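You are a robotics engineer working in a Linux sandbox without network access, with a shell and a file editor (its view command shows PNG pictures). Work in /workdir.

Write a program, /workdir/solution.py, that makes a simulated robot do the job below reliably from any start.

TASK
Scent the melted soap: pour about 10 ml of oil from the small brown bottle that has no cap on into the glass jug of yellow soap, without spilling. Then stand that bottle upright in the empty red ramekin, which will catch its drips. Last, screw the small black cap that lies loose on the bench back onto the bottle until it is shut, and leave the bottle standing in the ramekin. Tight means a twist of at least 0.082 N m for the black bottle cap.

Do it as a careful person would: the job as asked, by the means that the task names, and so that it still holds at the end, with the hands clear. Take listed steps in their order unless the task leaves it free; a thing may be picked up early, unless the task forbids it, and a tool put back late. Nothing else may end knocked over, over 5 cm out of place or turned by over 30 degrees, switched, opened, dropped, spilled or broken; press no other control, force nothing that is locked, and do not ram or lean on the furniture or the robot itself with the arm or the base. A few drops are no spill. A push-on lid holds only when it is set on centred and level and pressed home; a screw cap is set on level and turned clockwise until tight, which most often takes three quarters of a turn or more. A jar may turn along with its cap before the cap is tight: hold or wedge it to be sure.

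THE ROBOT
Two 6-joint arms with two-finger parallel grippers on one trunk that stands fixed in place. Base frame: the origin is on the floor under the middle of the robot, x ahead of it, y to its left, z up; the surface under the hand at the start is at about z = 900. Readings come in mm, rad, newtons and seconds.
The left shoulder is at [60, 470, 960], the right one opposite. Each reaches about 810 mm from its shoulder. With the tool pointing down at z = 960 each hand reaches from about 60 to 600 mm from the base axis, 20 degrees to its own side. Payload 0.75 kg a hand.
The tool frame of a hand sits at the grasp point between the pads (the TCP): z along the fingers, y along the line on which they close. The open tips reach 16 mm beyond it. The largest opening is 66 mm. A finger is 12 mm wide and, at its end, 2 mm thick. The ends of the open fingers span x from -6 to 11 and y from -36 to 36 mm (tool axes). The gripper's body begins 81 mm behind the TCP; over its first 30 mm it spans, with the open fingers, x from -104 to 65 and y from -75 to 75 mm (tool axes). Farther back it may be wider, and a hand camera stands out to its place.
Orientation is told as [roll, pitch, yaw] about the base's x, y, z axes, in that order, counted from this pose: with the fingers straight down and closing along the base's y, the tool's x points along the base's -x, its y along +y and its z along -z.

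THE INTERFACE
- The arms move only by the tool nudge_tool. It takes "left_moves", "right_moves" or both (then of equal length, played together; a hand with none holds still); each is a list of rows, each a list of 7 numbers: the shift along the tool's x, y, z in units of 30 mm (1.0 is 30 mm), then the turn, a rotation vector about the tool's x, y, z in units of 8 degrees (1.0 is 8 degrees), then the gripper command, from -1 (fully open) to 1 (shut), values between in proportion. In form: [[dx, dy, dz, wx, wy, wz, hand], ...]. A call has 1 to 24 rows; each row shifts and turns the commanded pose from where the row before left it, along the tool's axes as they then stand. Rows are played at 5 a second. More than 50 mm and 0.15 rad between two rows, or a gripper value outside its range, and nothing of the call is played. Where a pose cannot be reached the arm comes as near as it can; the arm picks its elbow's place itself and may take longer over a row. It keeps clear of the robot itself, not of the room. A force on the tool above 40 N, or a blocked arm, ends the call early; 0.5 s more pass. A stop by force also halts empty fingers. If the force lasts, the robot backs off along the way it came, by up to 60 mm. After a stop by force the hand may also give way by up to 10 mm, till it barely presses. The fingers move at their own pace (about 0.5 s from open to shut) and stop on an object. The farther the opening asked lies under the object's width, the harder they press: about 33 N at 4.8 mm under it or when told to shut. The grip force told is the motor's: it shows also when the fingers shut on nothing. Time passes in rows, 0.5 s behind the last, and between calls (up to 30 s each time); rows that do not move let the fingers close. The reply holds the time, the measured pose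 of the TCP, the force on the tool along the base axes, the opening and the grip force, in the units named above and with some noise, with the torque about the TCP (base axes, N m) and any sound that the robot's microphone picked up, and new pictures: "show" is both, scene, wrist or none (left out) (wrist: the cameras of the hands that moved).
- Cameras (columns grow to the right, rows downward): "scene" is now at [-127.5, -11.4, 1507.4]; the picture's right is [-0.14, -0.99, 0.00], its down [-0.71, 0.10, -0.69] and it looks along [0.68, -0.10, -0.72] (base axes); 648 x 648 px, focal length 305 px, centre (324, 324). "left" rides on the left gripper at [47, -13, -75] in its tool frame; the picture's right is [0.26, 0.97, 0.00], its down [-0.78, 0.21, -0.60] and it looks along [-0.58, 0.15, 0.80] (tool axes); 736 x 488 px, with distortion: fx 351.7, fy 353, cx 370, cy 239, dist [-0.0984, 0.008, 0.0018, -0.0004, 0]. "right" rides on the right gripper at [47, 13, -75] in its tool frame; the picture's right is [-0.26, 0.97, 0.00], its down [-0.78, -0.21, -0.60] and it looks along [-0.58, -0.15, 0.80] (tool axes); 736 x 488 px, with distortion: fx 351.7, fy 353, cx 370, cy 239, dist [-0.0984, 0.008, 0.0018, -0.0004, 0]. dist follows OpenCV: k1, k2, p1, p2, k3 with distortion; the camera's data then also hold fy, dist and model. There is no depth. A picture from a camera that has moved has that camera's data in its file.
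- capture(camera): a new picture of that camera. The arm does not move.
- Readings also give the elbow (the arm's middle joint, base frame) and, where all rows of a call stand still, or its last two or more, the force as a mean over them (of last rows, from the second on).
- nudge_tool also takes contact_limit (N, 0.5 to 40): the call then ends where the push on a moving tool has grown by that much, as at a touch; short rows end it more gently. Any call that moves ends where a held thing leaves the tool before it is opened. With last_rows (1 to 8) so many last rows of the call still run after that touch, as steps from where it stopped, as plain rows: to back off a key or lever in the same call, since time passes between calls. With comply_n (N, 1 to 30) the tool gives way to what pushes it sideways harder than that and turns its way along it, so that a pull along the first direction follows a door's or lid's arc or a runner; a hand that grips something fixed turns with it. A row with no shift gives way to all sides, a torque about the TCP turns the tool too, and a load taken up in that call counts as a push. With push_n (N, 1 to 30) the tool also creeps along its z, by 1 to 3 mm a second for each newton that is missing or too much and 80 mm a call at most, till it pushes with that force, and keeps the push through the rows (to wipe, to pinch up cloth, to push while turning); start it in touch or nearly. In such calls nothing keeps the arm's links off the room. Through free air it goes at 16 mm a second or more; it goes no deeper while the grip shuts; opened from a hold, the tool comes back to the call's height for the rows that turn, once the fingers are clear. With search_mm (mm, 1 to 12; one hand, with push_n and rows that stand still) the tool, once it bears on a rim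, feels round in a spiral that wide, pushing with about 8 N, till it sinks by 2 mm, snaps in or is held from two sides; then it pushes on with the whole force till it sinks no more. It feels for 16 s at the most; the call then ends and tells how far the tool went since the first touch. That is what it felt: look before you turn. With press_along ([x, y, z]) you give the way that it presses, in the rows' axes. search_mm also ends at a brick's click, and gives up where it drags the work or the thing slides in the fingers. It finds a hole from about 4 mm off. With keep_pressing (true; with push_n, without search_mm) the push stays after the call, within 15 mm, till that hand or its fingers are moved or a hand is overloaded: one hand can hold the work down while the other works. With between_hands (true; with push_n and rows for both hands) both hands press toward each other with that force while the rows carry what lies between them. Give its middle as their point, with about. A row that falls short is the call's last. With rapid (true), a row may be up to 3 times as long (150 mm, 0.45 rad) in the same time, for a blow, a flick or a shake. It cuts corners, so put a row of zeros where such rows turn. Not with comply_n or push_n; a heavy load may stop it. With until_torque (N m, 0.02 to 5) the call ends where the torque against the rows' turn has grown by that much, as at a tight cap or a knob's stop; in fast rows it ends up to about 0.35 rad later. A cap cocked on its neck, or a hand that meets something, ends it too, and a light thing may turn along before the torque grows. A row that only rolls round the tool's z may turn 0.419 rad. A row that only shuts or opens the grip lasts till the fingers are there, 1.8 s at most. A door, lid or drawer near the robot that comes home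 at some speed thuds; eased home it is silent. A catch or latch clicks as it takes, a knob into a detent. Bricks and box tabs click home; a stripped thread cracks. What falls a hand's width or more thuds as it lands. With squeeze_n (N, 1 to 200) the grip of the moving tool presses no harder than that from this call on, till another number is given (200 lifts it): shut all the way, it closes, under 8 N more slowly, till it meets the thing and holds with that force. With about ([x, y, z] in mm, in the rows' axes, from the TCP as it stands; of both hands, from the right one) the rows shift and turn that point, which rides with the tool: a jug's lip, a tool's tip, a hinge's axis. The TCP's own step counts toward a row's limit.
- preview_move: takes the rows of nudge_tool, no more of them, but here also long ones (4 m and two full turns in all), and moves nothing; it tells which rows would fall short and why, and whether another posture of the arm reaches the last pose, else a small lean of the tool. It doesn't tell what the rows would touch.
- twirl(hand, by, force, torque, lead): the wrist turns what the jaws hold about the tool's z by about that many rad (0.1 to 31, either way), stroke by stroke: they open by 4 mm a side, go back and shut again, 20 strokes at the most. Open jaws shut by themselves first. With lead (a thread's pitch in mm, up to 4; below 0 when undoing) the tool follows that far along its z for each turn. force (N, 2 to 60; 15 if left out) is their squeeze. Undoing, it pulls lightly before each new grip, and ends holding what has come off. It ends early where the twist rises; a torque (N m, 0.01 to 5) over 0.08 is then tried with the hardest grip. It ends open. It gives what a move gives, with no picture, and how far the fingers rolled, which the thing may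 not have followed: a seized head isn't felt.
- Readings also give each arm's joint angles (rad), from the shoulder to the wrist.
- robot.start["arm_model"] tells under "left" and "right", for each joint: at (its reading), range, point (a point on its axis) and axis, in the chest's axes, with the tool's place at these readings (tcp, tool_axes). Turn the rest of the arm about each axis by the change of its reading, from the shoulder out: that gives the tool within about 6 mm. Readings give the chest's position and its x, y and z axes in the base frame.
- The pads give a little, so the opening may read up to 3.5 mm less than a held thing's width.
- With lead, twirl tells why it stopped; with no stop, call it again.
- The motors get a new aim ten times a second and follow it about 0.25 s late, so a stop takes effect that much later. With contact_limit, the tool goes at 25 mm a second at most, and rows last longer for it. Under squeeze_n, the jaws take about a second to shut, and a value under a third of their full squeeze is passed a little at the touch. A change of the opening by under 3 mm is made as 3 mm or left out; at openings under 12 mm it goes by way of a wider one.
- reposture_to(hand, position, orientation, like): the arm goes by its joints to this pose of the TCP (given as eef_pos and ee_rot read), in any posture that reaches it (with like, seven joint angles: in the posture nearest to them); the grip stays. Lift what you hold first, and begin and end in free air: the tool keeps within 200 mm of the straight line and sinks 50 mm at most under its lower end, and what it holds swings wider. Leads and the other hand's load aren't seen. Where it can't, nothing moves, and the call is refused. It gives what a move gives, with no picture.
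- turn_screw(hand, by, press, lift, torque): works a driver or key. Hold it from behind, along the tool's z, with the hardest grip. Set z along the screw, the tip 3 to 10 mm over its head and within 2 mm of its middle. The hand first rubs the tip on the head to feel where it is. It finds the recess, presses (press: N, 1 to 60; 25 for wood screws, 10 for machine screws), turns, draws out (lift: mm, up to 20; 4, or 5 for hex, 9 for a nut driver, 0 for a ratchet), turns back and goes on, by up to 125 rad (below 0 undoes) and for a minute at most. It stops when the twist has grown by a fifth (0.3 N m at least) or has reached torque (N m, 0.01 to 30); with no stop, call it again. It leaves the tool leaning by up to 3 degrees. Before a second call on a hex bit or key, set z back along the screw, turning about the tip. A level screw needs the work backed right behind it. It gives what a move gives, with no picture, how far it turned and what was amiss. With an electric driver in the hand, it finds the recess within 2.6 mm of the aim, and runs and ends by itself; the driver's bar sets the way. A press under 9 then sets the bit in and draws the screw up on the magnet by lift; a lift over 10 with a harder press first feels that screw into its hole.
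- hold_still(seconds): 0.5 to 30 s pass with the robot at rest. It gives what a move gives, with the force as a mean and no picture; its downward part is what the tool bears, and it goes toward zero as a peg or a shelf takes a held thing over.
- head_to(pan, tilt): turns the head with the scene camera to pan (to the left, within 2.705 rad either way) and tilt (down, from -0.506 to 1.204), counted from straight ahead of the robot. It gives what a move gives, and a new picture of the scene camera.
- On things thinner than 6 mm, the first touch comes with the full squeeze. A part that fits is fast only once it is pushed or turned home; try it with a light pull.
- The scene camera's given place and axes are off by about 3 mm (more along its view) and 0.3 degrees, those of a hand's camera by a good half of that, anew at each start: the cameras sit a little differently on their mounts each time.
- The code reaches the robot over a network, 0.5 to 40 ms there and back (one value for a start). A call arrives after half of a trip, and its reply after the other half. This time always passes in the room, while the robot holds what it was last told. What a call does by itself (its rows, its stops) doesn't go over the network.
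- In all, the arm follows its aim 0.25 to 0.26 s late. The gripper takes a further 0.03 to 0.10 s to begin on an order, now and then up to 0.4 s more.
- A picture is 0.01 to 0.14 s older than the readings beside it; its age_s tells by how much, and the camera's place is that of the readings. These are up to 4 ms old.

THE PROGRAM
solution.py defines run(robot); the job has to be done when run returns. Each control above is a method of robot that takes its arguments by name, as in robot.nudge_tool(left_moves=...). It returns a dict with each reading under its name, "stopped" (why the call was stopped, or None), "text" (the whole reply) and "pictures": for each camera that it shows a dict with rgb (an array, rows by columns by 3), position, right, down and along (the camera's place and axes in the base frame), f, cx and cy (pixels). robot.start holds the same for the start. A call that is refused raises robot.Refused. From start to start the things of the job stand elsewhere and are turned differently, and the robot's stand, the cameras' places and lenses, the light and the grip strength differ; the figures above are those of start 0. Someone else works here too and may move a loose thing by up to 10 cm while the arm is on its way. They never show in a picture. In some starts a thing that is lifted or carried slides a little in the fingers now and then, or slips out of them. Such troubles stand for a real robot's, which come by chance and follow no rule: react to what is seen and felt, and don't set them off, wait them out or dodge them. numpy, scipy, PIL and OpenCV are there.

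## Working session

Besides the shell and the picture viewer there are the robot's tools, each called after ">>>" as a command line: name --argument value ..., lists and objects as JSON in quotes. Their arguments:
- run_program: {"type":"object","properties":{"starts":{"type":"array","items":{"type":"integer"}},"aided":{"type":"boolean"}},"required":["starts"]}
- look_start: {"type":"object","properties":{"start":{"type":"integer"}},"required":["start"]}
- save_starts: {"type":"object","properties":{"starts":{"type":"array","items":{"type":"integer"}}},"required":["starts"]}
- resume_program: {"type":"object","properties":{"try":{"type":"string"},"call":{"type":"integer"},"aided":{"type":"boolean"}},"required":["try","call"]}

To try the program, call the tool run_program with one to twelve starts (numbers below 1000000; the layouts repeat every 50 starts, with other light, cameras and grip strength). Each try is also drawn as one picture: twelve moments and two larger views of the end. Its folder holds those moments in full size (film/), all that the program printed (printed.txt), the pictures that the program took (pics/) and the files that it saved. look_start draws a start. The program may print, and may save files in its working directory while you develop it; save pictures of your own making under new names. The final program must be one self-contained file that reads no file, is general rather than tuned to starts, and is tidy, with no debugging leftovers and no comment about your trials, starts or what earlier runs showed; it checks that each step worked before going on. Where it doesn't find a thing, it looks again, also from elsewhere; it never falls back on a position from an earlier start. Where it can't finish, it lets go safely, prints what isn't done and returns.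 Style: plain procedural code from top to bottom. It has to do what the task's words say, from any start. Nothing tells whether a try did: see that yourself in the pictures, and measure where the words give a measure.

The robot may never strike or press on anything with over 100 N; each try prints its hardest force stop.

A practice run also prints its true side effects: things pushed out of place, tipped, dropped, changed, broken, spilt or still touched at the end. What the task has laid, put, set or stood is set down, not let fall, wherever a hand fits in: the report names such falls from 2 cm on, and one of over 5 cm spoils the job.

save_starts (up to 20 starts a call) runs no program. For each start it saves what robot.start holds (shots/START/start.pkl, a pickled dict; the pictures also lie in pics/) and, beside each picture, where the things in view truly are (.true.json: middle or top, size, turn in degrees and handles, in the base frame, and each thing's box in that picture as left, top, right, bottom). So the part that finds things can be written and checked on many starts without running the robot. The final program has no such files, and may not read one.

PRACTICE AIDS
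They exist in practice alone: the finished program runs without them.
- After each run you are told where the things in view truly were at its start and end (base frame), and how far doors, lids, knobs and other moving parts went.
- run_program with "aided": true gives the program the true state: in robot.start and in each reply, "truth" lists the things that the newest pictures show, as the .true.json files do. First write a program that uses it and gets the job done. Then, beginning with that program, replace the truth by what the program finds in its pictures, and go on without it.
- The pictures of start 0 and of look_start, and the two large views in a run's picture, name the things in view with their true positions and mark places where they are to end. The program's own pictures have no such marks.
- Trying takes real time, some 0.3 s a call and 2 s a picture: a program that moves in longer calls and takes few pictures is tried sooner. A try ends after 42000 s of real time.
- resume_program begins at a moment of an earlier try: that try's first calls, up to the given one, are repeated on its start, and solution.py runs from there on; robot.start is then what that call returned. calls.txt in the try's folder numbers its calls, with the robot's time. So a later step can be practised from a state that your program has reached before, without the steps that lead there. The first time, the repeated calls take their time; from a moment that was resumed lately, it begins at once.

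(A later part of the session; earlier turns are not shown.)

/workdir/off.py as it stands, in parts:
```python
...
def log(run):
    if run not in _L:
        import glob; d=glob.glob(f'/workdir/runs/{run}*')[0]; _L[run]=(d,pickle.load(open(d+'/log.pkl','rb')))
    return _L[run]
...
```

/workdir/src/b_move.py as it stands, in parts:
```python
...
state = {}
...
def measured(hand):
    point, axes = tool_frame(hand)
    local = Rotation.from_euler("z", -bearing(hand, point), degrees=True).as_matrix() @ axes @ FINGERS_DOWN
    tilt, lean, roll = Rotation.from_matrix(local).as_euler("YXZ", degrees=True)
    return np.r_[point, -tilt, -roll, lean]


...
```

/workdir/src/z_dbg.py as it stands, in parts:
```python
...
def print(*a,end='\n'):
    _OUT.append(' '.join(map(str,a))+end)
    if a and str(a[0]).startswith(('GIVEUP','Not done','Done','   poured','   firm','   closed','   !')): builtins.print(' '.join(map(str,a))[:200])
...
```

```bash
cd /workdir && sed -n 1,330p src/c_job.py
```

```text
# ---------------------------------------------------------------- finding, holding and letting go

RAMEKIN_FLOOR, RAMEKIN_TOP, RAMEKIN_WALL = 8.0, 46.0, 42.0
BOTTLE_HEIGHT, GRIP_HEIGHT, JUG_TOP = 78.6, 44.0, 109.0
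BOTTLE_GAP, CAP_GAP = 31.0, 21.3
# For the scene camera: outline, least score, and the radius that the thing takes up on the bench.
ON_BENCH = {"open bottle": (BOTTLE, 0.8, 20), "jug": (JUG, 0.65, 100),
            "ramekin": (RAMEKIN, 0.6, 60), "loose cap": (CAP, 0.86, 30)}


def need(result, otherwise):
    if not result:
        raise Miss(otherwise)
    return result


def scene_picture():
    if state["scene"] is None:
        state["scene"] = state["robot"].capture(camera="scene")["pictures"]["scene"]
    return state["scene"]


def locate(name):
    """Where the scene camera sees the thing; it parks open hands and turns the head to look again."""
    thing, least, _ = ON_BENCH[name]
    pan, tilt = state["robot"].start["head pan, tilt"]
    for swing in (0, -0.3, 0.3, 0, None):
        score, foot = find_on_bench(scene_picture(), thing)
        if score > least:
            state["places"][name] = foot
            return foot
        if swing is not None:
            for hand in arms:
                if arms[hand]["grip"] < 1:
                    park(hand)
            take_readings(state["robot"].head_to(pan=pan + swing, tilt=tilt))
    raise GiveUp("the " + name + " is nowhere to be seen")


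def free_spot(hand, distance, angle, name):
    """A place for the named thing at that distance from the shoulder, near that bearing and clear of the others."""
    angles = np.radians(angle + np.array([0, 4, -4, 8, -8, 12, -12, 16, -16]))
    spots = [np.r_[SHOULDER[hand][:2] + distance * np.array([np.cos(a), np.sin(a)]), BENCH] for a in angles]
    others = [(place, ON_BENCH[other][2]) for other, place in state["places"].items() if other != name]
    return max(spots, key=lambda spot: min([110] + [apart(spot, place) - radius for place, radius in others]))


def in_tool(hand, seen):
    point, axes = tool_frame(hand)
    return dict(foot=axes.T @ (seen["foot"] - point), axis=axes.T @ seen["axis"])


def in_base(hand, held):
    point, axes = tool_frame(hand)
    return dict(foot=point + axes @ held["foot"], axis=axes @ held["axis"])


def carried_foot(hand):
    return in_base(hand, arms[hand]["holds"])["foot"]


def carrying_tilt(hand):
    """The tool's tilt at which what it carries is upright."""
    axis = arms[hand]["holds"]["axis"]
    return np.degrees(np.arctan2(-axis[0], -axis[2]))


def block_round(camera, thing, radius, low, high):
    """Blocks what a cylinder on the thing's axis covers."""
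    across = unit(np.cross(thing["axis"], thing["foot"] - camera["position"]))
    angle = np.linspace(0, 2 * np.pi, 24)[:, None]
    ring = thing["foot"] + radius * (np.cos(angle) * across + np.sin(angle) * np.cross(thing["axis"], across))
    block(camera, np.r_[ring + low * thing["axis"], ring + high * thing["axis"]])


def sight_held(hand, thing, held, camera=None):
    """Where the thing now lies in the fingers, since it may slide; None if it is not seen there."""
    was, camera = in_base(hand, held), camera or hand_picture(hand)
    for side, free_tilt in ((4, 4), (12, 15)):
        seen = sight(hand, thing, was["foot"], side, axis=was["axis"], camera=camera, least=0.5, free_tilt=free_tilt)
        if seen:
            return in_tool(hand, seen)
    return None


def slid(held, before, height):
    """How far a thing's point at that height has moved in the fingers."""
    return np.linalg.norm(held["foot"] - before["foot"] + height * (held["axis"] - before["axis"]))


def lift(hand, thing, seen, gap):
    """Shuts the fingers on the thing, lifts it and checks that it came along without sliding."""
    arm, held = arms[hand], in_tool(hand, seen)
    need(abs(set_gap(hand, 0) - gap) < 2.5, "the fingers did not shut on it")
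    shift(hand, 13 * UP, step=7)
    need(abs(reading(hand, "finger_gap") - gap) < 4, "it did not stay in the fingers")
    arm["holds"] = sight_held(hand, thing, held) or held
    if (held["foot"] - arm["holds"]["foot"]) @ held["axis"] > 4:
        lower(hand, 20)
        arm["holds"] = None
        raise Miss("it slid in the fingers")


def withdraw(hand):
    """Takes the hand up and away. It lets go first, unless it carries something."""
    arm = arms[hand]
    if reading(hand, "finger_gap") < 10:
        arm["holds"] = None
    if arm["grip"] == 1 and not arm["holds"]:
        relax(hand)
        set_gap(hand, max(reading(hand, "finger_gap") + 13, 18))
    park(hand, carrying_tilt(hand) if arm["holds"] else 15)


def put_down(hand, foot):
    """Sets what the hand carries down on foot, coming from above, and lets go."""
    go(hand, None, *level(hand, carrying_tilt(hand)))
    for _ in range(3):
        if apart(foot, carried_foot(hand)) > 4:
            shift(hand, flat(foot - carried_foot(hand)), step=20)
    shift(hand, foot + 11 * UP - carried_foot(hand), step=12)
    need(lower(hand, 30), "nothing was felt under what the hand carries")
    need(carried_foot(hand)[2] < foot[2] + 18, "what the hand carries met something on its way down")
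    arms[hand]["holds"] = None
    withdraw(hand)


def persist(step, *args):
    """Does a step; after a miss it takes the hands away and begins that step anew."""
    for tries_left in (3, 2, 1, 0):
        try:
            return step(*args)
        except Miss as miss:
            print('   !miss', step.__name__, miss)
            if not tries_left:
                raise GiveUp(str(miss))
            withdraw("right")
            withdraw("left")


# ---------------------------------------------------------------- the bottle and the oil

ML_PER_DEGREE = 1.07
DOSE = 10.0


def take_bottle():
    """Picks the bottle up with the hand that is nearer to it and to the jug. Gives that hand."""
    jug, place = locate("jug"), locate("open bottle")
    hand = min(arms, key=lambda side: max(apart(jug, SHOULDER[side]) - 50, apart(place, SHOULDER[side])))
    tilt, out = least_tilt(hand, place + GRIP_HEIGHT * UP, 47, 62) or 62, outward(hand, place)
    foot = place + arms[hand]["offset"]
    set_gap(hand, WIDEST)
    go(hand, foot - 105 * out + 150 * UP, *level(hand, tilt))
    go(hand, foot - 105 * out + 105 * UP)
    seen = need(sight(hand, BOTTLE, foot, 44, 32, least=0.6), "the bottle is not where it was seen")
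    for back, height, side in ((56, 72, 16), (24, 52, 8), (3, GRIP_HEIGHT, 6)):
        note_slant(hand, seen)
        go(hand, seen["foot"] + height * seen["axis"] - back * out, *level(hand, tilt), step=16)
        if height == GRIP_HEIGHT:
            settle(hand, 1.5, 2)
        seen = need(sight(hand, BOTTLE, seen["foot"], side), "the bottle was lost from sight")
    arms[hand]["offset"] = seen["foot"] - place
    lift(hand, BOTTLE, seen, BOTTLE_GAP)
    del state["places"]["open bottle"]
    return hand


def bottle_hand():
    """The hand that carries the bottle; it is picked up first if neither does."""
    return next((hand for hand in arms if arms[hand]["holds"]), None) or persist(take_bottle)


def held_bottle(hand, camera=None):
    """Looks how the bottle lies in the fingers now."""
    arm = arms[hand]
    need(arm["holds"] and reading(hand, "finger_gap") > 10, "the bottle slipped out of the fingers")
    arm["holds"] = need(sight_held(hand, BOTTLE, arm["holds"], camera), "the bottle is not seen in the fingers")
    return arm["holds"]


def mouth_of(bottle):
    return bottle["foot"] + BOTTLE_HEIGHT * bottle["axis"]


def bottle_tilt(hand, pose):
    return np.degrees(np.arccos(tool_axes(hand, pose) @ arms[hand]["holds"]["axis"] @ plumb(hand, pose)))


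def roll_for(hand, pose, tilt):
    """The roll that tilts the bottle so far, with the camera coming out on top."""
    rolls = np.arange(0.0, 166.0) * (1 if hand == "right" else -1)
    tilts = [bottle_tilt(hand, np.r_[pose[:4], roll, pose[5]]) for roll in rolls]
    return np.interp(tilt, np.maximum.accumulate(tilts), rolls)


def tip_to(hand, tilt):
    roll_to(hand, roll_for(hand, measured(hand), tilt))


def pouring_pose(hand, jug):
    """The pose in which the tipped bottle's mouth is over the near half of the jug."""
    held, foot = arms[hand]["holds"], jug + arms[hand]["offset"]
    pose = np.r_[foot + (JUG_TOP + 55) * UP, level(hand, 70)[0], 0, 0]
    pose[4] = roll_for(hand, pose, 85)
    pose[:3] -= 20 * outward(hand, foot) + flat(tool_axes(hand, pose) @ mouth_of(held))
    for _ in range(5):
        if in_reach(hand, pose, pose[3]):
            return pose
        pose[:3] -= 5 * outward(hand, foot)
    raise GiveUp("the jug is out of reach")


def check_grip(hand):
    """Sets the bottle down, to be gripped anew, if it has slid or swung far in the fingers."""
    held = held_bottle(hand)
    if -held["foot"] @ held["axis"] > GRIP_HEIGHT + 8 or not 36 < carrying_tilt(hand) < 75:
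        put_down(hand, free_spot(hand, 500, 40 if hand == "right" else -40, None) + arms[hand]["offset"])
        raise Miss("the bottle slid in the fingers")


def over_jug():
    """Brings the bottle over the jug, half tipped, and checks that the jug is still there. Gives the hand."""
    jug = locate("jug")
    hand = bottle_hand()
    rise(hand)
    check_grip(hand)
    held, pose = arms[hand]["holds"], pouring_pose(hand, jug)
    go(hand, pose[:3] + 25 * UP - 70 * outward(hand, pose), pose[3])
    go(hand, pose[:3] + 15 * UP - 8 * outward(hand, pose), step=16)
    held_bottle(hand)
    go(hand, pose[:3], roll=roll_for(hand, pose, 55))
    _, now = find_on_bench(scene_picture(), JUG, jug, (90, 90))
    need(apart(now, jug) < 20, "the jug is not where it was seen")
    need(slid(held_bottle(hand), held, BOTTLE_HEIGHT) < 15, "the bottle slid in the fingers")
    return hand


def oil_runs(hand):
    """Whether oil leaves the bottle: only then do pictures of a still hand differ under its mouth."""
    pictures = []
    for pause in (0, 0.15, 0.3):
        time.sleep(pause)
        pictures.append(hand_picture(hand))
    camera, bottle = pictures[-1], in_base(hand, arms[hand]["holds"])
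    block_round(camera, bottle, 17.2, 0, 53)
    block_round(camera, bottle, 9.2, 50, BOTTLE_HEIGHT - 0.3)
    below = dict(camera, blocked=np.zeros_like(camera["blocked"]))
    block_round(below, dict(foot=bottle["foot"] + (BOTTLE_HEIGHT - 3) * bottle["axis"], axis=-UP), 15, 0, 60)
    zone = (below["blocked"] > 0) & (camera["blocked"] == 0)
    images = [np.log(cv2.GaussianBlur(picture["rgb"].astype(np.float32), (0, 0), 1.2) + 40) for picture in pictures]
    images = [image - np.median(image[zone], 0) for image in images]
    brightest = np.max([cv2.erode(image, None) for image in images], 0)
    darkest = np.min([cv2.dilate(image, None) for image in images], 0)
    print('   stir', state['robot'].n, round(bottle_tilt(hand, measured(hand)), 1), (brightest - darkest)[zone].max().round(3))
    return (brightest - darkest)[zone].max() > 0.04


def pour(hand):
    """Tips the bottle till the oil is seen to run, then on by the angle that lets out the dose."""
    for tilt in np.arange(72.0, 100.0, 1.5):
        tip_to(hand, tilt)
        if oil_runs(hand):
            break
    else:
        tip_to(hand, 40)
        raise GiveUp("no oil was seen to leave the bottle")
    first = bottle_tilt(hand, measured(hand))
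    for share in (0.35, 0.7, 1.0):
        tip_to(hand, first + share * DOSE / ML_PER_DEGREE)
        wait(2)
    wait(5)
    print('   poured', first, bottle_tilt(hand, measured(hand)))
    tip_to(hand, 45)
    wait(2)
    shift(hand, 20 * UP - 25 * outward(hand, measured(hand)), roll=0, step=12, turn=5)
    withdraw(hand)


def stand_bottle(slider):
    """Stands the bottle in the ramekin, a little toward the hand that will hold it there
    and away from the side on which the slider takes the wall."""
    hand = bottle_hand()
    withdraw(hand)
    if hand != slider:
        bring_ramekin(slider)
    place = locate("ramekin")
    foot, out = place + arms[hand]["offset"], outward(hand, place)
    held_bottle(hand)
    go(hand, foot - 45 * out + 150 * UP, *level(hand, carrying_tilt(hand)))
    for back, side in ((32, 36), (12, 12)):
        shift(hand, foot - back * out + 66 * UP - carried_foot(hand), step=16)
        camera = hand_picture(hand)
        block_round(camera, in_base(hand, held_bottle(hand, camera)), 17.5, 0, BOTTLE_HEIGHT)
        seen = need(sight(hand, RAMEKIN_RIM, foot, side, 16, camera=camera, least=0.4, free_tilt=1),
                    "the ramekin is not where it was seen")
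        foot = seen["foot"]
    foot = foot + 58 * flat(seen["axis"]) - 6 * outward("left", place) - 4 * pinch_side(slider, place)
    put_down(hand, foot + RAMEKIN_FLOOR * UP)
    need(stands_in_ramekin(BOTTLE_TOP), "the bottle is not seen standing in the ramekin")


def stands_in_ramekin(bottle):
    place = locate("ramekin")
    seen = find_near(scene_picture(), bottle, place + RAMEKIN_FLOOR * UP, UP, 26, 0, 0.5)
    return seen["score"] > 0.35 and seen["share"] > 0.65


# ---------------------------------------------------------------- the ramekin
# The right hand turns the cap with its fingers straight down while the left one holds the bottle.
# They can do that only near the middle of the bench's edge, so the ramekin is slid there and back.

def pinch_side(hand, place):
    """Across the hand's way and toward the robot, where the gripper's body is clear of the jug."""
    return np.cross(UP, outward(hand, place)) * (1 if hand == "right" else -1)


def pinch_ramekin(hand, place, tilt):
    """Takes the ramekin by its wall. Gives its middle as this hand reads it."""
    out = outward(hand, place)
    foot = place + arms[hand]["offset"]
    set_gap(hand, 40)
    go(hand, foot - 95 * out + 160 * UP, *level(hand, tilt))
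    go(hand, foot - 95 * out + 115 * UP)
    seen = need(sight(hand, RAMEKIN, foot, 44, 32, free_tilt=2), "the ramekin is not where it was seen")
    set_gap(hand, 19)
    for back, height, side in ((50, 42, 14), (14, 21, 8), (7, -1, None)):
        rim = seen["foot"] + RAMEKIN_TOP * seen["axis"]
```

```bash
cd /workdir && sed -n 331,800p src/c_job.py; cat src/z_dbg.py; cat mk.sh o.sh ed.py
```

```text
        wall = rim + RAMEKIN_WALL * pinch_side(hand, rim + RAMEKIN_WALL * pinch_side(hand, rim))
        go(hand, wall - back * outward(hand, wall) + height * UP, step=12, free=height > 0)
        if side:
            seen = need(sight(hand, RAMEKIN, seen["foot"], side, least=0.4, free_tilt=2),
                        "the ramekin was lost from sight")
    need(measured(hand)[2] < rim[2] + 11, "a finger came down on the ramekin's rim")
    arms[hand]["offset"] = rim - RAMEKIN_TOP * UP - place
    need(1.5 < set_gap(hand, 0) < 11, "the fingers did not shut on the ramekin's wall")
    return rim


def slide_ramekin(hand, goal):
    """Slides the ramekin over the bench to the goal."""
    place = locate("ramekin")
    if apart(place, goal) < 20:
        return
    tilt = max(least_tilt(hand, spot + 50 * UP, 42, 65) or 65 for spot in (place, goal))
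    middle = pinch_ramekin(hand, place, tilt)
    pinch = wall = measured(hand)[:3]
    for _ in range(3):
        turned = Rotation.from_euler("z", bearing(hand, wall) - bearing(hand, pinch), degrees=True)
        wall = middle + goal - place + turned.apply(pinch - middle)
    go(hand, wall, step=12, free=False)
    lower(hand, 15)
    withdraw(hand)
    need(apart(locate("ramekin"), goal) < 20, "the ramekin did not come along")


def bring_ramekin(hand):
    place = locate("ramekin")
    if not 440 < apart(place, SHOULDER["right"]) < 508 or apart(place, SHOULDER["left"]) > 730:
        locate("loose cap")
        persist(slide_ramekin, hand, free_spot("right", 483, 51, "ramekin"))


# ---------------------------------------------------------------- the cap

THREAD_PITCH = 2.6
TIGHT = 0.16


def pick_up_cap(hand, place, tilt):
    """Grips the cap by its upper half and lifts it."""
    foot, out = place + arms[hand]["offset"], outward(hand, place)
    back, rise = -np.sin(np.radians(tilt)) * out, np.cos(np.radians(tilt))
    set_gap(hand, 46)
    go(hand, foot + 70 * (back + rise * UP) + 70 * UP - 30 * out, max(tilt, 10), 0, 0)
    go(hand, foot + 65 * (back + rise * UP) + 10 * UP - 10 * out, *level(hand, tilt))
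    seen = need(sight(hand, CAP, foot, 44, 24, least=0.7), "the cap is not where it was seen")
    for distance, side in ((36, 12), (22, 6), (12, 4)):
        go(hand, seen["foot"] + (10 + distance * rise) * seen["axis"] + distance * back, *level(hand, tilt), step=side + 2)
        if distance < 20:
            settle(hand)
        seen = need(sight(hand, CAP, seen["foot"], side), "the cap was lost from sight")
        if distance > 20:
            note_slant(hand, seen)
    arms[hand]["offset"] = seen["foot"] + 22 * flat(seen["axis"]) - place
    lift(hand, CAP, seen, CAP_GAP)


def fetch_cap(hand):
    """Moves the cap nearer if fingers that point straight down do not reach it."""
    if not arms[hand]["holds"]:
        place = locate("loose cap")
        if apart(place, SHOULDER[hand]) < 535:
            return
        pick_up_cap(hand, place, least_tilt(hand, place + 25 * UP, 25, 55) or 55)
    put_down(hand, free_spot(hand, 460, 28, "loose cap") + arms[hand]["offset"])


def steady_bottle(hand, place):
    """Grips the bottle just over the ramekin's rim, with the hand nearly level. Gives its pose in the tool."""
    out = outward(hand, place)
    foot = place + arms[hand]["offset"] + RAMEKIN_FLOOR * UP
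    set_gap(hand, 54)
    go(hand, foot - 120 * out + 150 * UP, *level(hand, 55))
    go(hand, foot - 90 * out + 90 * UP)
    seen = need(sight(hand, BOTTLE_TOP, foot, 36, 24, least=0.6), "the bottle is not seen standing in the ramekin")
    for back, height, tilt, side in ((60, 68, 70, 12), (27, 58, 80, 10), (9, 53, 80, 4)):
        note_slant(hand, seen)
        go(hand, seen["foot"] + height * seen["axis"] - back * out, *level(hand, tilt), step=12)
        seen = need(sight(hand, BOTTLE_TOP, seen["foot"], side, least=0.5), "the bottle was lost from sight")
    trim(hand, seen["foot"] + height * seen["axis"] - back * out - measured(hand)[:3], 3)
    held = in_tool(hand, seen)
    need(abs(set_gap(hand, 0) - BOTTLE_GAP) < 2.5, "the fingers did not shut on the standing bottle")
    return need(sight_held(hand, BOTTLE_TOP, held), "the bottle's neck is not seen")


def bring_cap(hand, place, roll):
    """Brings the carried cap over the bottle's mouth by the hand's own camera."""
    foot = place + arms[hand]["offset"] + RAMEKIN_FLOOR * UP
    go(hand, SHOULDER[hand] + 450 * outward(hand, measured(hand)) + 100 * UP, roll=roll, turn=7.5)
    go(hand, foot + 146 * UP - 8 * tool_frame(hand)[1][:, 0])
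    need(abs(reading(hand, "finger_gap") - CAP_GAP) < 2.5, "the cap slipped out of the fingers")
    arms[hand]["holds"] = sight_held(hand, CAP, arms[hand]["holds"]) or arms[hand]["holds"]
    for gap, side in ((28, 36), (13, 8)):
        seen = need(sight(hand, BOTTLE_FROM_ABOVE, foot, side, 0.7 * side, least=0.5, free_tilt=0.5),
                    "the bottle is not seen from above")
        foot = seen["foot"]
        shift(hand, foot + (BOTTLE_HEIGHT + gap) * seen["axis"] - carried_foot(hand), step=10)


def sight_mouth(hand, holder, bottle):
    """The holder's camera sees the bottle's mouth and the opening of the cap over it. Gives where that puts
    the mouth in the readings of the cap's hand, and the line of sight, along which that is less sure."""
    camera, bottle = hand_picture(holder), in_base(holder, bottle)
    block_round(camera, bottle, 8.3, 60, BOTTLE_HEIGHT)
    mouth = mouth_of(bottle)
    seen = need(sight(holder, CAP_OPENING, mouth + 12 * UP, 12, 16, bottle["axis"], camera, 0.9, 3),
                "the cap's opening is not seen over the neck")
    straighten = Rotation.from_rotvec(np.cross(plumb(holder, mouth), UP))
    return carried_foot(hand) + straighten.apply(mouth - seen["foot"]), straighten.apply(unit(mouth - camera["position"]))


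def set_cap_on(hand, holder, bottle):
    """Centres the cap over the neck and lets it sink on. Where it meets the rim instead,
    the height of that touch tells how far along the line of sight the mouth lies."""
    farther, roll = 0.0, arms[hand]["sent"][4]
    for attempt in range(6):
        aside = 0.8 * (attempt > 1) * np.array([np.cos(1.6 * attempt), np.sin(1.6 * attempt), 0])
        for _ in range(3):
            mouth, line = sight_mouth(hand, holder, bottle)
            mouth = mouth + farther * line
            miss = mouth + aside - carried_foot(hand)
            miss = flat(miss) + 0.07 * miss[2] * outward(hand, mouth)
            print('   hover', miss, round(carried_foot(hand)[2] - mouth[2], 1), rel())
            trim(hand, 0.9 * miss)
            if np.linalg.norm(miss) < 1.2:
                break
        need(lower(hand, carried_foot(hand)[2] - mouth[2] + 15), "the cap went past the neck")
        height = carried_foot(hand)[2] - mouth[2]
        print('   sunk', attempt, round(height, 1)); T()
        if height > -4.5:
            farther += height / line[2]
            mouth = mouth + height / line[2] * line
            sink(hand, 5)
            trim(hand, flat(mouth - carried_foot(hand)), 1)
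            roll_to(hand, roll + 30)
            print('   sunk wiggled', carried_foot(hand) - mouth)
        if carried_foot(hand)[2] < mouth[2] - 4.5:
            return
        sink(hand, -13)
        roll_to(hand, roll)
    raise Miss("the cap does not sink onto the neck")


def steady_twist(hand):
    """The twist as a mean of several readings."""
    twists = [twist(hand)]
    for _ in range(3):
        wait(0.5)
        twists.append(twist(hand))
    return np.mean(twists)


def regrip_cap(hand, point, roll):
    """Lets go of the cap on the neck, turns back and grips it again with the tool at that point."""
    for _ in range(3):
        set_gap(hand, 31)
        roll_to(hand, roll)
        for _ in range(4):
            high = measured(hand)[2] - point[2]
            if -2.5 < high < 1.2:
                break
            send_joints(hand, joints(hand, arms[hand]["sent"]) + [0, high / 500 if high > 0 else -0.016, 0, 0])
        if apart(point, measured(hand)) > 1.2:
            trim(hand, flat(point - measured(hand)[:3]), 3)
        if abs(set_gap(hand, 0) - CAP_GAP) < 2:
            return
        point = point - 2 * UP
    raise GiveUp("the fingers lost the cap on the neck")


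def screw_down(hand, middle, holder, bottle):
    """Turns the cap clockwise, in quarter turns about the middle roll, till the twist has grown by TIGHT
    and the holder's camera sees the cap down on the neck."""
    relax(hand)
    sink(hand, 6)
    roll, seat, turned, free = arms[hand]["sent"][4], measured(hand)[:3], 0.0, []
    arms[hand]["holds"] = None
    while turned < 900:
        if roll > middle + 40:
            if turned < 60:
                sink(hand, 0.1)
            roll = middle - 45
            regrip_cap(hand, seat - THREAD_PITCH * min(turned, 450) / 360 * UP, roll)
            print('   regrip', turned, (measured(hand)[:3] - seat).round(1), np.round(free[-6:], 2).tolist())
        step = 6 if len(free) > 3 and twist(hand) > np.median(free) + 0.05 else 15
        roll, turned = roll + step, turned + step
        roll_to(hand, roll)
        if len(free) > 3 and twist(hand) > np.median(free) + TIGHT - 0.04:
            firm = steady_twist(hand)
            print('   firm', turned, round(firm, 3), round(np.median(free), 3))
            if firm > np.median(free) + TIGHT:
                roll_to(hand, roll - 1)
                set_gap(hand, 31)
                roll_to(hand, middle)
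                if cap_height(holder, bottle) < 1.5 or turned > 360:
                    return
                roll = middle + 45
        else:
            free.append(twist(hand))
    raise GiveUp("the cap does not come tight")


def cap_height(holder, bottle):
    """How much higher than a shut one the cap stands, as the holder's camera sees it."""
    camera, bottle = hand_picture(holder), in_base(holder, bottle)
    heights = np.arange(-2.0, 8.0)
    shares = [find_near(camera, capped_bottle(proud), bottle["foot"], bottle["axis"], 6, 6)["share"] for proud in heights]
    print('   closed', np.round(shares, 2).tolist(), rel())
    return heights[np.argmax(shares)]


def cap_bottle(hand, holder, slider):
    """Screws the cap on while the holder steadies the bottle."""
    persist(fetch_cap, hand)
    bring_ramekin(slider)
    place = locate("ramekin")
    bottle = steady_bottle(holder, place)
    T(); keep((place, bottle))
    cap = locate("loose cap")
    need(apart(cap, SHOULDER[hand]) < 545, "the cap is out of reach")
    pick_up_cap(hand, cap, 0)
    roll = bearing(hand, place) - bearing(holder, place)
    bring_cap(hand, place, roll)
    keep((place, bottle))
    set_cap_on(hand, holder, bottle)
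    keep((place, bottle))
    screw_down(hand, roll, holder, bottle)
    withdraw(hand)
    cap_height(holder, bottle)
    withdraw(holder)


def let_go():
    """Sets down whatever is still carried and takes both hands away."""
    for hand in ("right", "left"):
        try:
            if arms[hand]["holds"] and reading(hand, "finger_gap") > 26:
                roll_to(hand, 0)
            withdraw(hand)
            if arms[hand]["holds"]:
                put_down(hand, free_spot(hand, 420, 25 if hand == "right" else -25, None))
        except (Miss, state["robot"].Refused) as trouble:
            print("The", hand, "hand is not clear:", trouble)


def run(robot):
    begin(robot)
    to_do = ["pouring the oil", "standing the bottle in the ramekin", "screwing the cap on",
             "leaving the ramekin in its place with the bottle upright"]
    try:
        park("right")
        park("left")
        pour(persist(over_jug))
        to_do.pop(0)
        home = locate("ramekin")
        slider = "left" if apart(home, SHOULDER["left"]) < 725 else "right"
        keep((slider, home))
        persist(stand_bottle, slider)
        to_do.pop(0)
        T(); keep((slider, home))
        persist(cap_bottle, "right", "left", slider)
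        to_do.pop(0)
        keep((slider, home))
        persist(slide_ramekin, slider, home)
        T()
        need(stands_in_ramekin(capped_bottle(0)), "the shut bottle is not seen standing in the ramekin")
        print("Done: the soap is scented and the shut bottle stands in the ramekin.")
    except (GiveUp, Miss, robot.Refused) as trouble:
        let_go()
        print("Not done: " + "; ".join(to_do) + ". Reason: " + str(trouble))


# ======================= development wrapper (not part of the final program)
import pickle, traceback
np.set_printoptions(suppress=True,linewidth=220,precision=1)
LOG=[]; TRUTH={}; VERB=0
import builtins
_OUT=[]
def print(*a,end='\n'):
    _OUT.append(' '.join(map(str,a))+end)
    if a and str(a[0]).startswith(('GIVEUP','Not done','Done','   poured','   firm','   closed','   !')): builtins.print(' '.join(map(str,a))[:200])
class Spy:
    def __init__(s,r): s.r=r; s.start=r.start; s.Refused=r.Refused; s.n=0; s.note('start',{},r.start)
    def note(s,name,kw,r):
        for t in r.get('truth',[]):
            if t['centre'][0]<830 and t['name']!='soap mould': TRUTH[t['name']]=dict(t,n=s.n)
        LOG.append(dict(name=name,kw=kw,r={k:v for k,v in r.items() if k!='pictures'},cams={c:{k:v for k,v in p.items() if k!='rgb'} for c,p in r.get('pictures',{}).items()}))
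        for c,p in r.get('pictures',{}).items():
            if name!='start': cv2.imwrite(f'L{s.n:03d}_{c}.png',p['rgb'][...,::-1])
        ex=[x for x in r.get('text','').split('\n') if x and not x.startswith(('left_','right_','chest','head','clock','left joints','right joints','stops so'))]
        if ex and name not in('start','capture'): print(f'   !{s.n}',ex)
    def __getattr__(s,name):
        def f(**kw):
            r=getattr(s.r,name)(**kw); s.n+=1; s.note(name,kw,r); return r
        return f
def tr(name):
    for k,t in TRUTH.items():
        if name in k: return f"{name}@{t['n']} {np.array(t['centre'])} y{t['yaw']:.0f} t{t['tilt']} z{t['foot_top_z'][0]:.0f}"
def true(name):
    for k,t in TRUTH.items():
        if name in k: return t
def rel():
    if not true('bottle cap'): return ''
    b,c=true('oil bottle'),true('bottle cap'); return f"true {np.array(c['centre'])-b['centre']-[0,0,47.3]} t{b['tilt']}/{c['tilt']} dyaw{(c['yaw']-b['yaw']+180)%360-180:.0f}"
def rep(h):
    m=measured(h); F=np.array(reading(h,'force'))
    print(f"#{state['robot'].n} t={state['readings']['clock']:.0f} {h[0]} m={m} e={(m-arms[h]['aim'])[:5]} F={F.round()} tw={twist(h):.2f} g={reading(h,'finger_gap')}/{reading(h,'grip_force')}")
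_go,_set_gap,_find_near=go,set_gap,find_near
def go(h,*a,**k):
    r=_go(h,*a,**k)
    if VERB: rep(h)
    return r
def set_gap(h,*a,**k):
    r=_set_gap(h,*a,**k)
    if VERB: rep(h)
    return r
def _verbose(name):
    f=globals()[name]
    def g(h,*a,**k):
        r=f(h,*a,**k)
        if VERB: print('  ',name,*[np.round(x,1) for x in a],'->',r and round(r,2),end=' '); rep(h)
        return r
    globals()[name]=g
for _n in ('trim','sink','roll_to','relax'): _verbose(_n)
def T():
    scene_picture(); print('   TRUE',tr('oil bottle'),tr('ramekin'),tr('bottle cap'))
def overlay(camera,thing,foot,axis,img=None):
    if img is None:
        img=(255*(camera['rgb'][...,::-1]/255.)**.7).astype(np.uint8).copy()
        if 'blocked' in camera: img[camera['blocked']>0,0]+=40
    for p in project(camera,outline(camera,thing,foot,axis)[0]): img[int(np.clip(round(p[1]),0,img.shape[0]-1)),int(np.clip(round(p[0]),0,img.shape[1]-1))]=(0,255,0)
    return img
def find_near(camera,thing,foot,*a,**k):
    f=_find_near(camera,thing,foot,*a,**k); name=([n for n,v in globals().items() if v is thing and n.isupper()]+['CAPPED'])[0]; n=state['robot'].n
    if name=='CAPPED' and thing['profile'][-1][0]!=82.3: return f
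    print(f"   fit#{n} {name} sc={f['score']:.2f} sh={f['share']:.2f} foot={f['foot']} d={f['foot']-foot} ax={np.degrees(f['axis'][:2])}")
    LOG[-1].setdefault('fits',[]).append((name,foot,a,k,f))
    cv2.imwrite(f'F{n:03d}_{name}.jpg',overlay(camera,thing,f['foot'],f['axis']))
    return f
_fob=find_on_bench
def find_on_bench(camera,thing,*a):
    r=_fob(camera,thing,*a); name=[n for n,v in globals().items() if v is thing and n.isupper()][0]
    print(f"   scene#{state['robot'].n} {name} {r[0]:.2f} {r[1][:2]}"); return r
def keep(tag=None):
    LOG[-1]['state']=pickle.dumps((arms,{k:v for k,v in state.items() if k not in('robot','readings')},tag)); print('KEPT at',state['robot'].n)
def restore(robot):
    begin(robot); a,s,tag=pickle.loads(SAVED); arms.update(a); state.update(s); return tag
_main=globals().get('probe') or run
def run(robot):
    spy=Spy(robot)
    try: _main(spy)
    except (GiveUp,Miss) as e: print('GIVEUP',e)
    finally: open('out.txt','w').write(''.join(_OUT)); pickle.dump(LOG,open('log.pkl','wb'))
#!/bin/bash
# mk.sh [probe [run call]]: development build
cd /workdir; cat src/a_see.py src/b_move.py src/c_job.py ${1:+src/$1.py} src/z_dbg.py > solution.py
if [ -n "$2" ]; then python - $2 $3 <<'P'
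import pickle,sys,glob
L=pickle.load(open(glob.glob(f'runs/{sys.argv[1]}*')[0]+'/log.pkl','rb'))
open('solution.py','a').write('SAVED='+repr(L[int(sys.argv[2])]['state'])+'\n')
P
fi
python -m py_compile solution.py; date
#!/bin/bash
# o.sh run_start [grep]
grep -v stir /workdir/runs/$1/out.txt | grep -E "${2:-.}" | cut -c1-190 | sed 's/oil bottle/bot/; s/bottle cap/cap/; s/  */ /g'
class F:
    def __init__(s,p): s.p='/workdir/src/'+p+'.py'; s.t=open(s.p).read()
    def rep(s,x,y):
        assert s.t.count(x)==1,(x,s.t.count(x)); s.t=s.t.replace(x,y); open(s.p,'w').write(s.t)
    def fn(s,name,y):
        import re
        i=s.t.index('def '+name+'('); m=re.search(r'\n\n\n|\Z',s.t[i:]); s.t=s.t[:i]+y.strip('\n')+('\n' if i+m.start()==len(s.t) else '')+s.t[i+m.start():]; open(s.p,'w').write(s.t)
```

```bash
cd /workdir && ls runs | tr '\n' ' '; echo; grep -l "left the tool" runs/*/out.txt runs/*/printed.txt 2>/dev/null; grep -h "left the tool" runs/*/out.txt | cut -c1-300; cat lg.py; cat v.py; cat pin.py; cat src/p6.py spill.sh src/nopour.py
```

```text
004_start0 005_start0 006_start0 007_start11 008_start11 009_start11 010_start11 011_start11 012_start11 013_start8 014_start8 015_start8 016_start0 016_start11 016_start20 016_start8 017_start0 018_start0 019_start0 020_start0 021_start0 022_start0 023_start0 024_start0 025_start0 026_start0 027_start0 028_start0 028_start11 028_start43 028_start47 029_start0 029_start11 029_start43 029_start47 030_start0 030_start1 030_start2 030_start3 030_start43 030_start47 031_start0 032_start0 032_start2 032_start3 032_start43 
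runs/028_start11/out.txt
runs/030_start2/out.txt
runs/032_start3/out.txt
runs/020_start0/printed.txt
runs/028_start11/printed.txt
runs/030_start2/printed.txt
runs/032_start3/printed.txt
   !292 ['stopped in row 3 (right hand): the held thing left the tool; the commanded pose is now the measured one']
   !308 ['stopped in row 3 (right hand): the held thing left the tool; the commanded pose is now the measured one']
   !17 ['stopped in row 5 (right hand): the held thing left the tool; the commanded pose is now the measured one']
   !miss over_jug stopped in row 5 (right hand): the held thing left the tool; the commanded pose is now the measured one
   !15 ['stopped in row 1 (right hand): the held thing left the tool; the commanded pose is now the measured one']
   !miss over_jug stopped in row 1 (right hand): the held thing left the tool; the commanded pose is now the measured one
# lg.py run from to [hands]
from off import *
d,L=log(sys.argv[1]); a,b=int(sys.argv[2]),int(sys.argv[3]); hs=sys.argv[4] if len(sys.argv)>4 else 'r'; every=sys.argv[5] if len(sys.argv)>5 else ''
for n in range(a,min(b+1,len(L))):
    e=L[n]; r=e['r']; o=f'{n} '
    if e['name']=='nudge_tool':
        k=[k for k in e['kw'] if 'moves' in k][0]; rows=np.array(e['kw'][k]); o+=k[0]+' '
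        if every and abs(rows[:,5].sum()*8-15)<1: continue
    else: o+=e['name'][:3]+' '
    if 'left_eef_pos' in r and e['name']!='capture':
        state['readings']=r
        for h in ('left','right'):
            if h[0] in hs: m=measured(h); o+=f"{h[0]}:{' '.join('%.1f'%x for x in m)} g{reading(h,'finger_gap'):.0f} tw{twist(h):.2f} Fz{reading(h,'force')[2]:.0f} | "
    if e['name']=='capture':
      for t in r.get('truth',[]):
        for key in('oil bottle','ramekin','bottle cap'):
            if key in t['name'] and t['centre'][0]<800: o+=f"{key[-3:]} {t['centre'][0]:.0f},{t['centre'][1]:.0f},{t['foot_top_z'][0]:.0f} y{t['yaw']:.0f} t{t['tilt']}; "
    for f in e.get('fits',[]): o+=f[0][:10]+' '+say(f[4])
    print(o)
# v.py cols scale w h gamma run:n ...   crops round the fit of call n
from off import *
cols,scale,w,h,g=int(sys.argv[1]),float(sys.argv[2]),int(sys.argv[3]),int(sys.argv[4]),float(sys.argv[5]); ims=[]
for a in sys.argv[6:]:
    run,ns=a.split(':')
    for n in map(int,ns.split(',')):
        d,L=log(run); cam=at(run,n); fits=[(globals()[f[0]],f[4]) for f in L[n].get('fits',[])]
        ims.append(draw(cam,fits,(w,h) if w else (0,0,cam['rgb'].shape[1],cam['rgb'].shape[0]),scale,g,f'{run}:{n}'))
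sheet(ims,cols)
from off import *
for run in sys.argv[1:]:
    d,L=log(run)
    for n,e in enumerate(L):
        fs=[f for f in e.get('fits',[]) if f[0]=='RAMEKIN' and f[2][1]==8]
        if not fs: continue
        h=list(e['cams'])[0]; f=fs[0][4]; c=f['foot']+46*f['axis']; o=f'{run} {n} {h[0]} off={c-[0,0,23]-truth(run,n,"ramekin")["centre"]} '
        for k in range(n-1,n+5):
            r=L[k]['r']
            if 'left_eef_pos' not in r: continue
            p=np.array(r[h+'_eef_pos']); state['readings']=r
            o+=f"| s{(p-c)@pinch_side(h,p):.1f} o{(p-c)@outward(h,p):.0f} z{p[2]-c[2]:.1f} g{r[h+'_finger_gap']:.1f} tw{twist(h):.2f} "
            if r[h+'_finger_gap']<14 or p[2]-c[2]>30: break
        print(o)
def probe(robot):
    global VERB; VERB=0
    held,jug,pose=restore(robot); h='right'
    go(h,[480,-120,1056]); go(h,[480,-120,1000]); pose=measured(h)
    roll_to(h,roll_for(h,held,pose,76)); roll_to(h,roll_for(h,held,pose,105)); robot.hold_still(seconds=12); T(); print(bottle_tilt(h,held,measured(h)))
    roll_to(h,roll_for(h,held,pose,50))
#!/bin/bash
cat > /workdir/src/p6.py <<P
def probe(robot):
    global VERB; VERB=0
    held,jug,pose=restore(robot); h='right'
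    go(h,[480,-120,1056]); go(h,[480,-120,1000]); pose=measured(h)
    roll_to(h,roll_for(h,held,pose,76)); roll_to(h,roll_for(h,held,pose,$1)); robot.hold_still(seconds=$2); T(); print(bottle_tilt(h,held,measured(h)))
    roll_to(h,roll_for(h,held,pose,50))
P
/workdir/mk.sh p6 021 21
def over_jug(): hand=bottle_hand(); withdraw(hand); return hand
def pour(hand): pass
```

```bash
cd /workdir && ./o.sh 032_start3 | head -70; ls runs/032_start3 | grep -v -E '^(L|F)[0-9]'
```

```text
 scene#0 JUG 0.84 [ 667.4 -139.2]
 scene#0 JUG 0.84 [ 667.4 -139.2]
 scene#0 BOTTLE 1.00 [ 468.8 -141.1]
 fit#4 BOTTLE sc=0.82 sh=0.96 foot=[ 475.4 -143.9 901.4] d=[ 6.6 -2.8 1.4] ax=[ 5.2 -7.5]
 fit#6 BOTTLE sc=0.98 sh=0.94 foot=[ 479.9 -146.4 905.4] d=[ 4.4 -2.4 4. ] ax=[ 4.8 -7.8]
 fit#8 BOTTLE sc=0.98 sh=0.93 foot=[ 479. -147.3 904.4] d=[-0.8 -0.9 -1. ] ax=[ 4.6 -7.6]
 fit#10 BOTTLE sc=0.80 sh=0.97 foot=[ 478.9 -146.5 904. ] d=[-0.1 0.8 -0.4] ax=[ 4.1 -7.7]
 fit#13 BOTTLE sc=0.76 sh=0.96 foot=[ 477.3 -145.6 910.7] d=[ 0.1 -1. -0.3] ax=[ 5.4 -7.2]
 !15 ['stopped in row 1 (right hand): the held thing left the tool; the commanded pose is now the measured one']
 !miss over_jug stopped in row 1 (right hand): the held thing left the tool; the commanded pose is now the measured one
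 scene#19 JUG 0.84 [ 667.4 -139.2]
 fit#20 BOTTLE sc=0.25 sh=0.39 foot=[ 304.5 -471. 1095.6] d=[ 1.2 -1.7 -5.4] ax=[ 1.2 -0.5]
 fit#20 BOTTLE sc=0.40 sh=0.39 foot=[ 300.7 -470. 1088.9] d=[ -2.6 -0.6 -12. ] ax=[ 6.6 -1.8]
 !miss over_jug the bottle is not seen in the fingers
 scene#20 JUG 0.84 [ 667.4 -139.2]
 fit#21 BOTTLE sc=0.28 sh=0.32 foot=[ 303.3 -470.7 1093.8] d=[-0. -1.4 -7.1] ax=[ 0.9 -0.8]
 fit#21 BOTTLE sc=0.41 sh=0.38 foot=[ 300.8 -469.9 1088.9] d=[ -2.5 -0.5 -12. ] ax=[ 6.6 -1.9]
 !miss over_jug the bottle is not seen in the fingers
 scene#21 JUG 0.84 [ 667.4 -139.2]
 fit#22 BOTTLE sc=0.27 sh=0.34 foot=[ 303.2 -470.7 1093.9] d=[-0.1 -1.3 -7. ] ax=[ 1.1 -0.3]
 fit#22 BOTTLE sc=0.41 sh=0.33 foot=[ 300.9 -469.6 1089.3] d=[ -2.4 -0.3 -11.6] ax=[ 3.4 -2.7]
 !miss over_jug the bottle is not seen in the fingers
The right hand is not clear: what the hand carries met something on its way down
Not done: pouring the oil; standing the bottle in the ramekin; screwing the cap on; leaving the ramekin in its place with the bottle upright. Reason: the bottle is not seen in the fingers
calls.txt
film
film.png
log.pkl
out.txt
pics
printed.txt
solution.py
```

```bash
cd /workdir && cat off.py; python - <<'P'
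from off import *
for run,a,b in (('032_start3',10,20),('030_start2',10,22),('028_start11',288,294),('028_start11',305,310)):
    d,L=log(run); print(run)
    for n in range(a,b+1):
        e=L[n]; r=e['r']
        if 'right_eef_pos' not in r: print(n,e['name']); continue
        state['readings']=r
        rows=e['kw'].get('right_moves')
        t=[t for t in r.get('truth',[]) if 'oil bottle' in t['name'] and t['centre'][0]<800]
        print(n,e['name'][:5],len(rows) if rows else '',round(r['clock'],2),measured('right').round(1),r['right_finger_gap'],r['right_grip_force'],[ (x['foot_top_z'],x['tilt']) for x in t], [l for l in r['text'].split('\n') if 'sound' in l or 'heard' in l])
P
grep -B3 -A3 "left the tool" runs/020_start0/printed.txt | cut -c1-200
```

```text
# offline helpers: load the code base and replay pictures of a run
import pickle,sys
src=''.join(open(f'/workdir/src/{n}.py').read() for n in ('a_see','b_move','c_job'))
exec(src)
np.set_printoptions(suppress=True,linewidth=220,precision=1)
_L={}
def log(run):
    if run not in _L:
        import glob; d=glob.glob(f'/workdir/runs/{run}*')[0]; _L[run]=(d,pickle.load(open(d+'/log.pkl','rb')))
    return _L[run]
class Fake:
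    def __init__(s,run,n): s.run,s.n=run,n
    def capture(s,camera):
        d,L=log(s.run); c=dict(L[s.n]['cams'][camera]); c['rgb']=cv2.imread(f'{d}/L{s.n:03d}_{camera}.png')[...,::-1].copy()
        return dict(L[s.n]['r'],pictures={camera:c})
def at(run,n,hand=None):
    d,L=log(run); state['robot']=Fake(run,n)
    k=n
    while 'left_eef_pos' not in L[k]['r']: k-=1
    state['readings']=L[k]['r']
    hand=hand or list(L[n]['cams'])[0]
    return hand_picture(hand) if hand!='scene' else state['robot'].capture('scene')['pictures']['scene']
def truth(run,n,name):
    d,L=log(run)
    for k in range(n,-1,-1):
        for t in L[k]['r'].get('truth',[]):
            if name in t['name']: return t
def draw(cam,fits,box=None,scale=3,gamma=.6,text=''):
    img=(255*(cam['rgb'][...,::-1]/255.)**gamma).astype(np.uint8).copy()
    if 'blocked' in cam: img[cam['blocked']>0,0]=np.minimum(img[cam['blocked']>0,0],200)+40
    if box is None or len(box)==2:
        t,f=fits[0]; c=project(cam,f['foot']+f['axis']*t['middle']).astype(int); w,h=box or (110,110)
        c=np.clip(c,(w,h),(img.shape[1]-w,img.shape[0]-h)); box=(c[0]-w,c[1]-h,c[0]+w,c[1]+h)
    img=cv2.resize(img[box[1]:box[3],box[0]:box[2]],None,fx=scale,fy=scale,interpolation=cv2.INTER_CUBIC)
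    for (t,f),col in zip(fits,[(0,255,0),(0,255,255),(255,0,255)]):
        for p in (project(cam,outline(cam,t,f['foot'],f['axis'])[0])+.5-box[:2])*scale: cv2.circle(img,(int(p[0]),int(p[1])),1,col,-1)
    cv2.putText(img,text,(3,14),0,.5,(0,255,0),1)
    return img
def sheet(ims,cols):
    h=max(i.shape[0] for i in ims); w=max(i.shape[1] for i in ims); W=np.zeros((h*((len(ims)+cols-1)//cols),w*cols,3),np.uint8)
    for k,i in enumerate(ims): W[h*(k//cols):h*(k//cols)+i.shape[0],w*(k%cols):w*(k%cols)+i.shape[1]]=i
    cv2.imwrite('/workdir/m.png',W)
def say(f): return f"sc={f['score']:.2f} sh={f['share']:.2f} foot={f['foot']} ax={np.degrees(f['axis'][:2])}"
CAP_FROM_BELOW=CAP
CAPPED=capped_bottle(0)
032_start3
10 capture
11 nudge 3 14.1 [ 479.5 -152.8  948.8   48.2   10.7    0.1] 31.9 32.9 [([900.0, 979.0], 0)] []
12 nudge 4 15.5 [ 478.9 -152.9  955.3   47.3   10.9   -0. ] 31.9 32.9 [([906.0, 986.0], 1)] []
13 capture
14 nudge 6 17.2 [ 462.  -164.4  988.3   47.6   11.    -0.5] 33.0 0.1 [([903.0, 982.0], 0)] []
15 nudge 5 18.4 [ 458.9 -165.5  992.1   47.4   10.8   -0.4] 15.0 33.1 [([903.0, 983.0], 1)] []
16 nudge 6 20.1 [ 444.2 -178.5 1021.8   47.4   10.6   -0.2] 15.0 32.9 [([933.0, 1012.0], 1)] []
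17 nudge 4 21.4 [ 401.5 -207.9 1069.8   47.7   10.6   -0.5] 14.5 33.2 [([981.0, 1061.0], 3)] []
18 nudge 11 24.1 [ 300.6 -470.9 1146.1   47.4    0.3    0.7] 14.5 33.1 [([1059.0, 1143.0], 9)] []
19 capture
20 capture
030_start2
10 capture
11 nudge 4 15.1 [ 454.5 -121.3  935.6   45.4   -3.5    0. ] 65.9 0.1 [([900.0, 979.0], 0)] []
12 capture
13 nudge 3 16.6 [ 455.2 -122.   935.7   45.2   -3.8    0.1] 30.7 27.9 [([900.0, 979.0], 0)] []
14 nudge 4 18.0 [ 454.9 -123.   946.1   44.9   -3.4    0. ] 31.1 27.9 [([900.0, 979.0], 0)] []
15 capture
16 nudge 6 19.7 [ 441.2 -136.6  976.6   45.1   -3.6    0. ] 30.7 28.0 [([930.0, 1010.0], 0)] []
17 nudge 6 21.6 [ 406.9 -162.6 1050.3   45.9   -3.     0. ] 0.0 19.6 [([892.0, 939.0], 91)] []
18 nudge 2 22.5 [ 407.4 -163.1 1050.3   45.9   -3.3    0. ] 0.0 19.4 [([892.0, 939.0], 91)] []
19 nudge 3 23.6 [ 407.5 -163.4 1050.5   45.8   -3.4   -0.2] 18.1 0.0 [([892.0, 939.0], 91)] []
20 nudge 15 27.1 [ 301.  -471.3 1148.    15.2   -0.4    0.6] 18.1 0.0 [([892.0, 939.0], 91)] []
21 capture
22 head_  28.6 [ 301.2 -471.7 1148.7   15.3   -0.4    0.6] 18.1 0.0 [([892.0, 939.0], 91)] []
028_start11
288 nudge 3 291.4 [ 415.3 -141.6 1005.1   -1.1   68.9    1.7] 20.7 23.1 [([908.0, 988.0], 1)] []
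289 nudge 3 292.5 [ 414.  -139.4 1005.3   -1.    84.     2.1] 21.1 22.5 [([908.0, 988.0], 1)] []
290 nudge 2 293.4 [ 413.5 -138.8 1004.9   -0.8   90.3    2. ] 20.7 22.9 [([908.0, 988.0], 1)] []
291 nudge 3 294.6 [ 412.6 -137.3 1005.4   -0.8  105.5    2.2] 18.6 22.3 [([908.0, 989.0], 3)] []
292 nudge 3 296.0 [ 411.7 -135.7 1005.8   -0.8  120.5    2.4] 0.0 17.9 [([907.0, 992.0], 9)] []
293 nudge 3 297.1 [ 411.3 -135.6 1005.8   -0.9  135.2    2.5] 0.0 18.0 [([907.0, 992.0], 9)] []
294 nudge 3 298.2 [ 411.6 -135.5 1005.9   -0.8  150.1    2.4] 0.0 18.0 [([907.0, 992.0], 9)] []
028_start11
305 nudge 3 311.5 [ 416.8 -142.5 1005.    -0.7   68.7    2.3] 20.2 23.3 [([907.0, 991.0], 9)] []
306 nudge 2 312.4 [ 416.1 -141.2 1004.7   -0.6   75.2    2.3] 19.3 22.2 [([907.0, 991.0], 9)] []
307 nudge 3 313.5 [ 414.5 -138.6 1004.9   -0.4   90.1    2.8] 16.3 22.7 [([907.0, 991.0], 9)] []
308 nudge 3 314.3 [ 413.3 -136.8 1005.2   -0.3  104.4    3.1] 0.0 18.4 [([907.0, 993.0], 12)] []
309 nudge 3 315.4 [ 412.8 -136.5 1005.2   -0.4  120.1    3.1] 0.0 18.0 [([907.0, 993.0], 12)] []
310 nudge 3 316.6 [ 412.6 -136.6 1005.3   -0.4  135.2    3.1] 0.0 18.0 [([907.0, 993.0], 12)] []
450 lag7=3.23 lag=1.75 z=1006.9 [0.41, 0.39, 0.37]
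465 lag7=2.53 lag=1.05 z=1006.6 [0.36, 0.35, 0.3]
480 lag7=2.23 lag=0.61 z=1006.8 [0.24, 0.22, 0.2]
   !145 ['stopped in row 3 (right hand): the held thing left the tool; the commanded pose is now the measured one']
495 lag7=1.70 lag=0.11 z=1007.2 [-0.02, 0.0, -0.03]
   TRUE oil bottle@148 [355. -71. 949.] y118 t4 z908 ramekin@148 [365. -69. 923.] y-51 t0 z900 bottle cap@148 [355. -74. 984.] y121 t4 z975
#148 t=277 r m=[ 355.8  -67.9 1007.2   -3.6  157.2    6.6] e=[-1.5  5.9 -0.2  0.8 -0.1] F=[ -9. -12.  -6.] tw=-0.03 g=0.0/23.8
```

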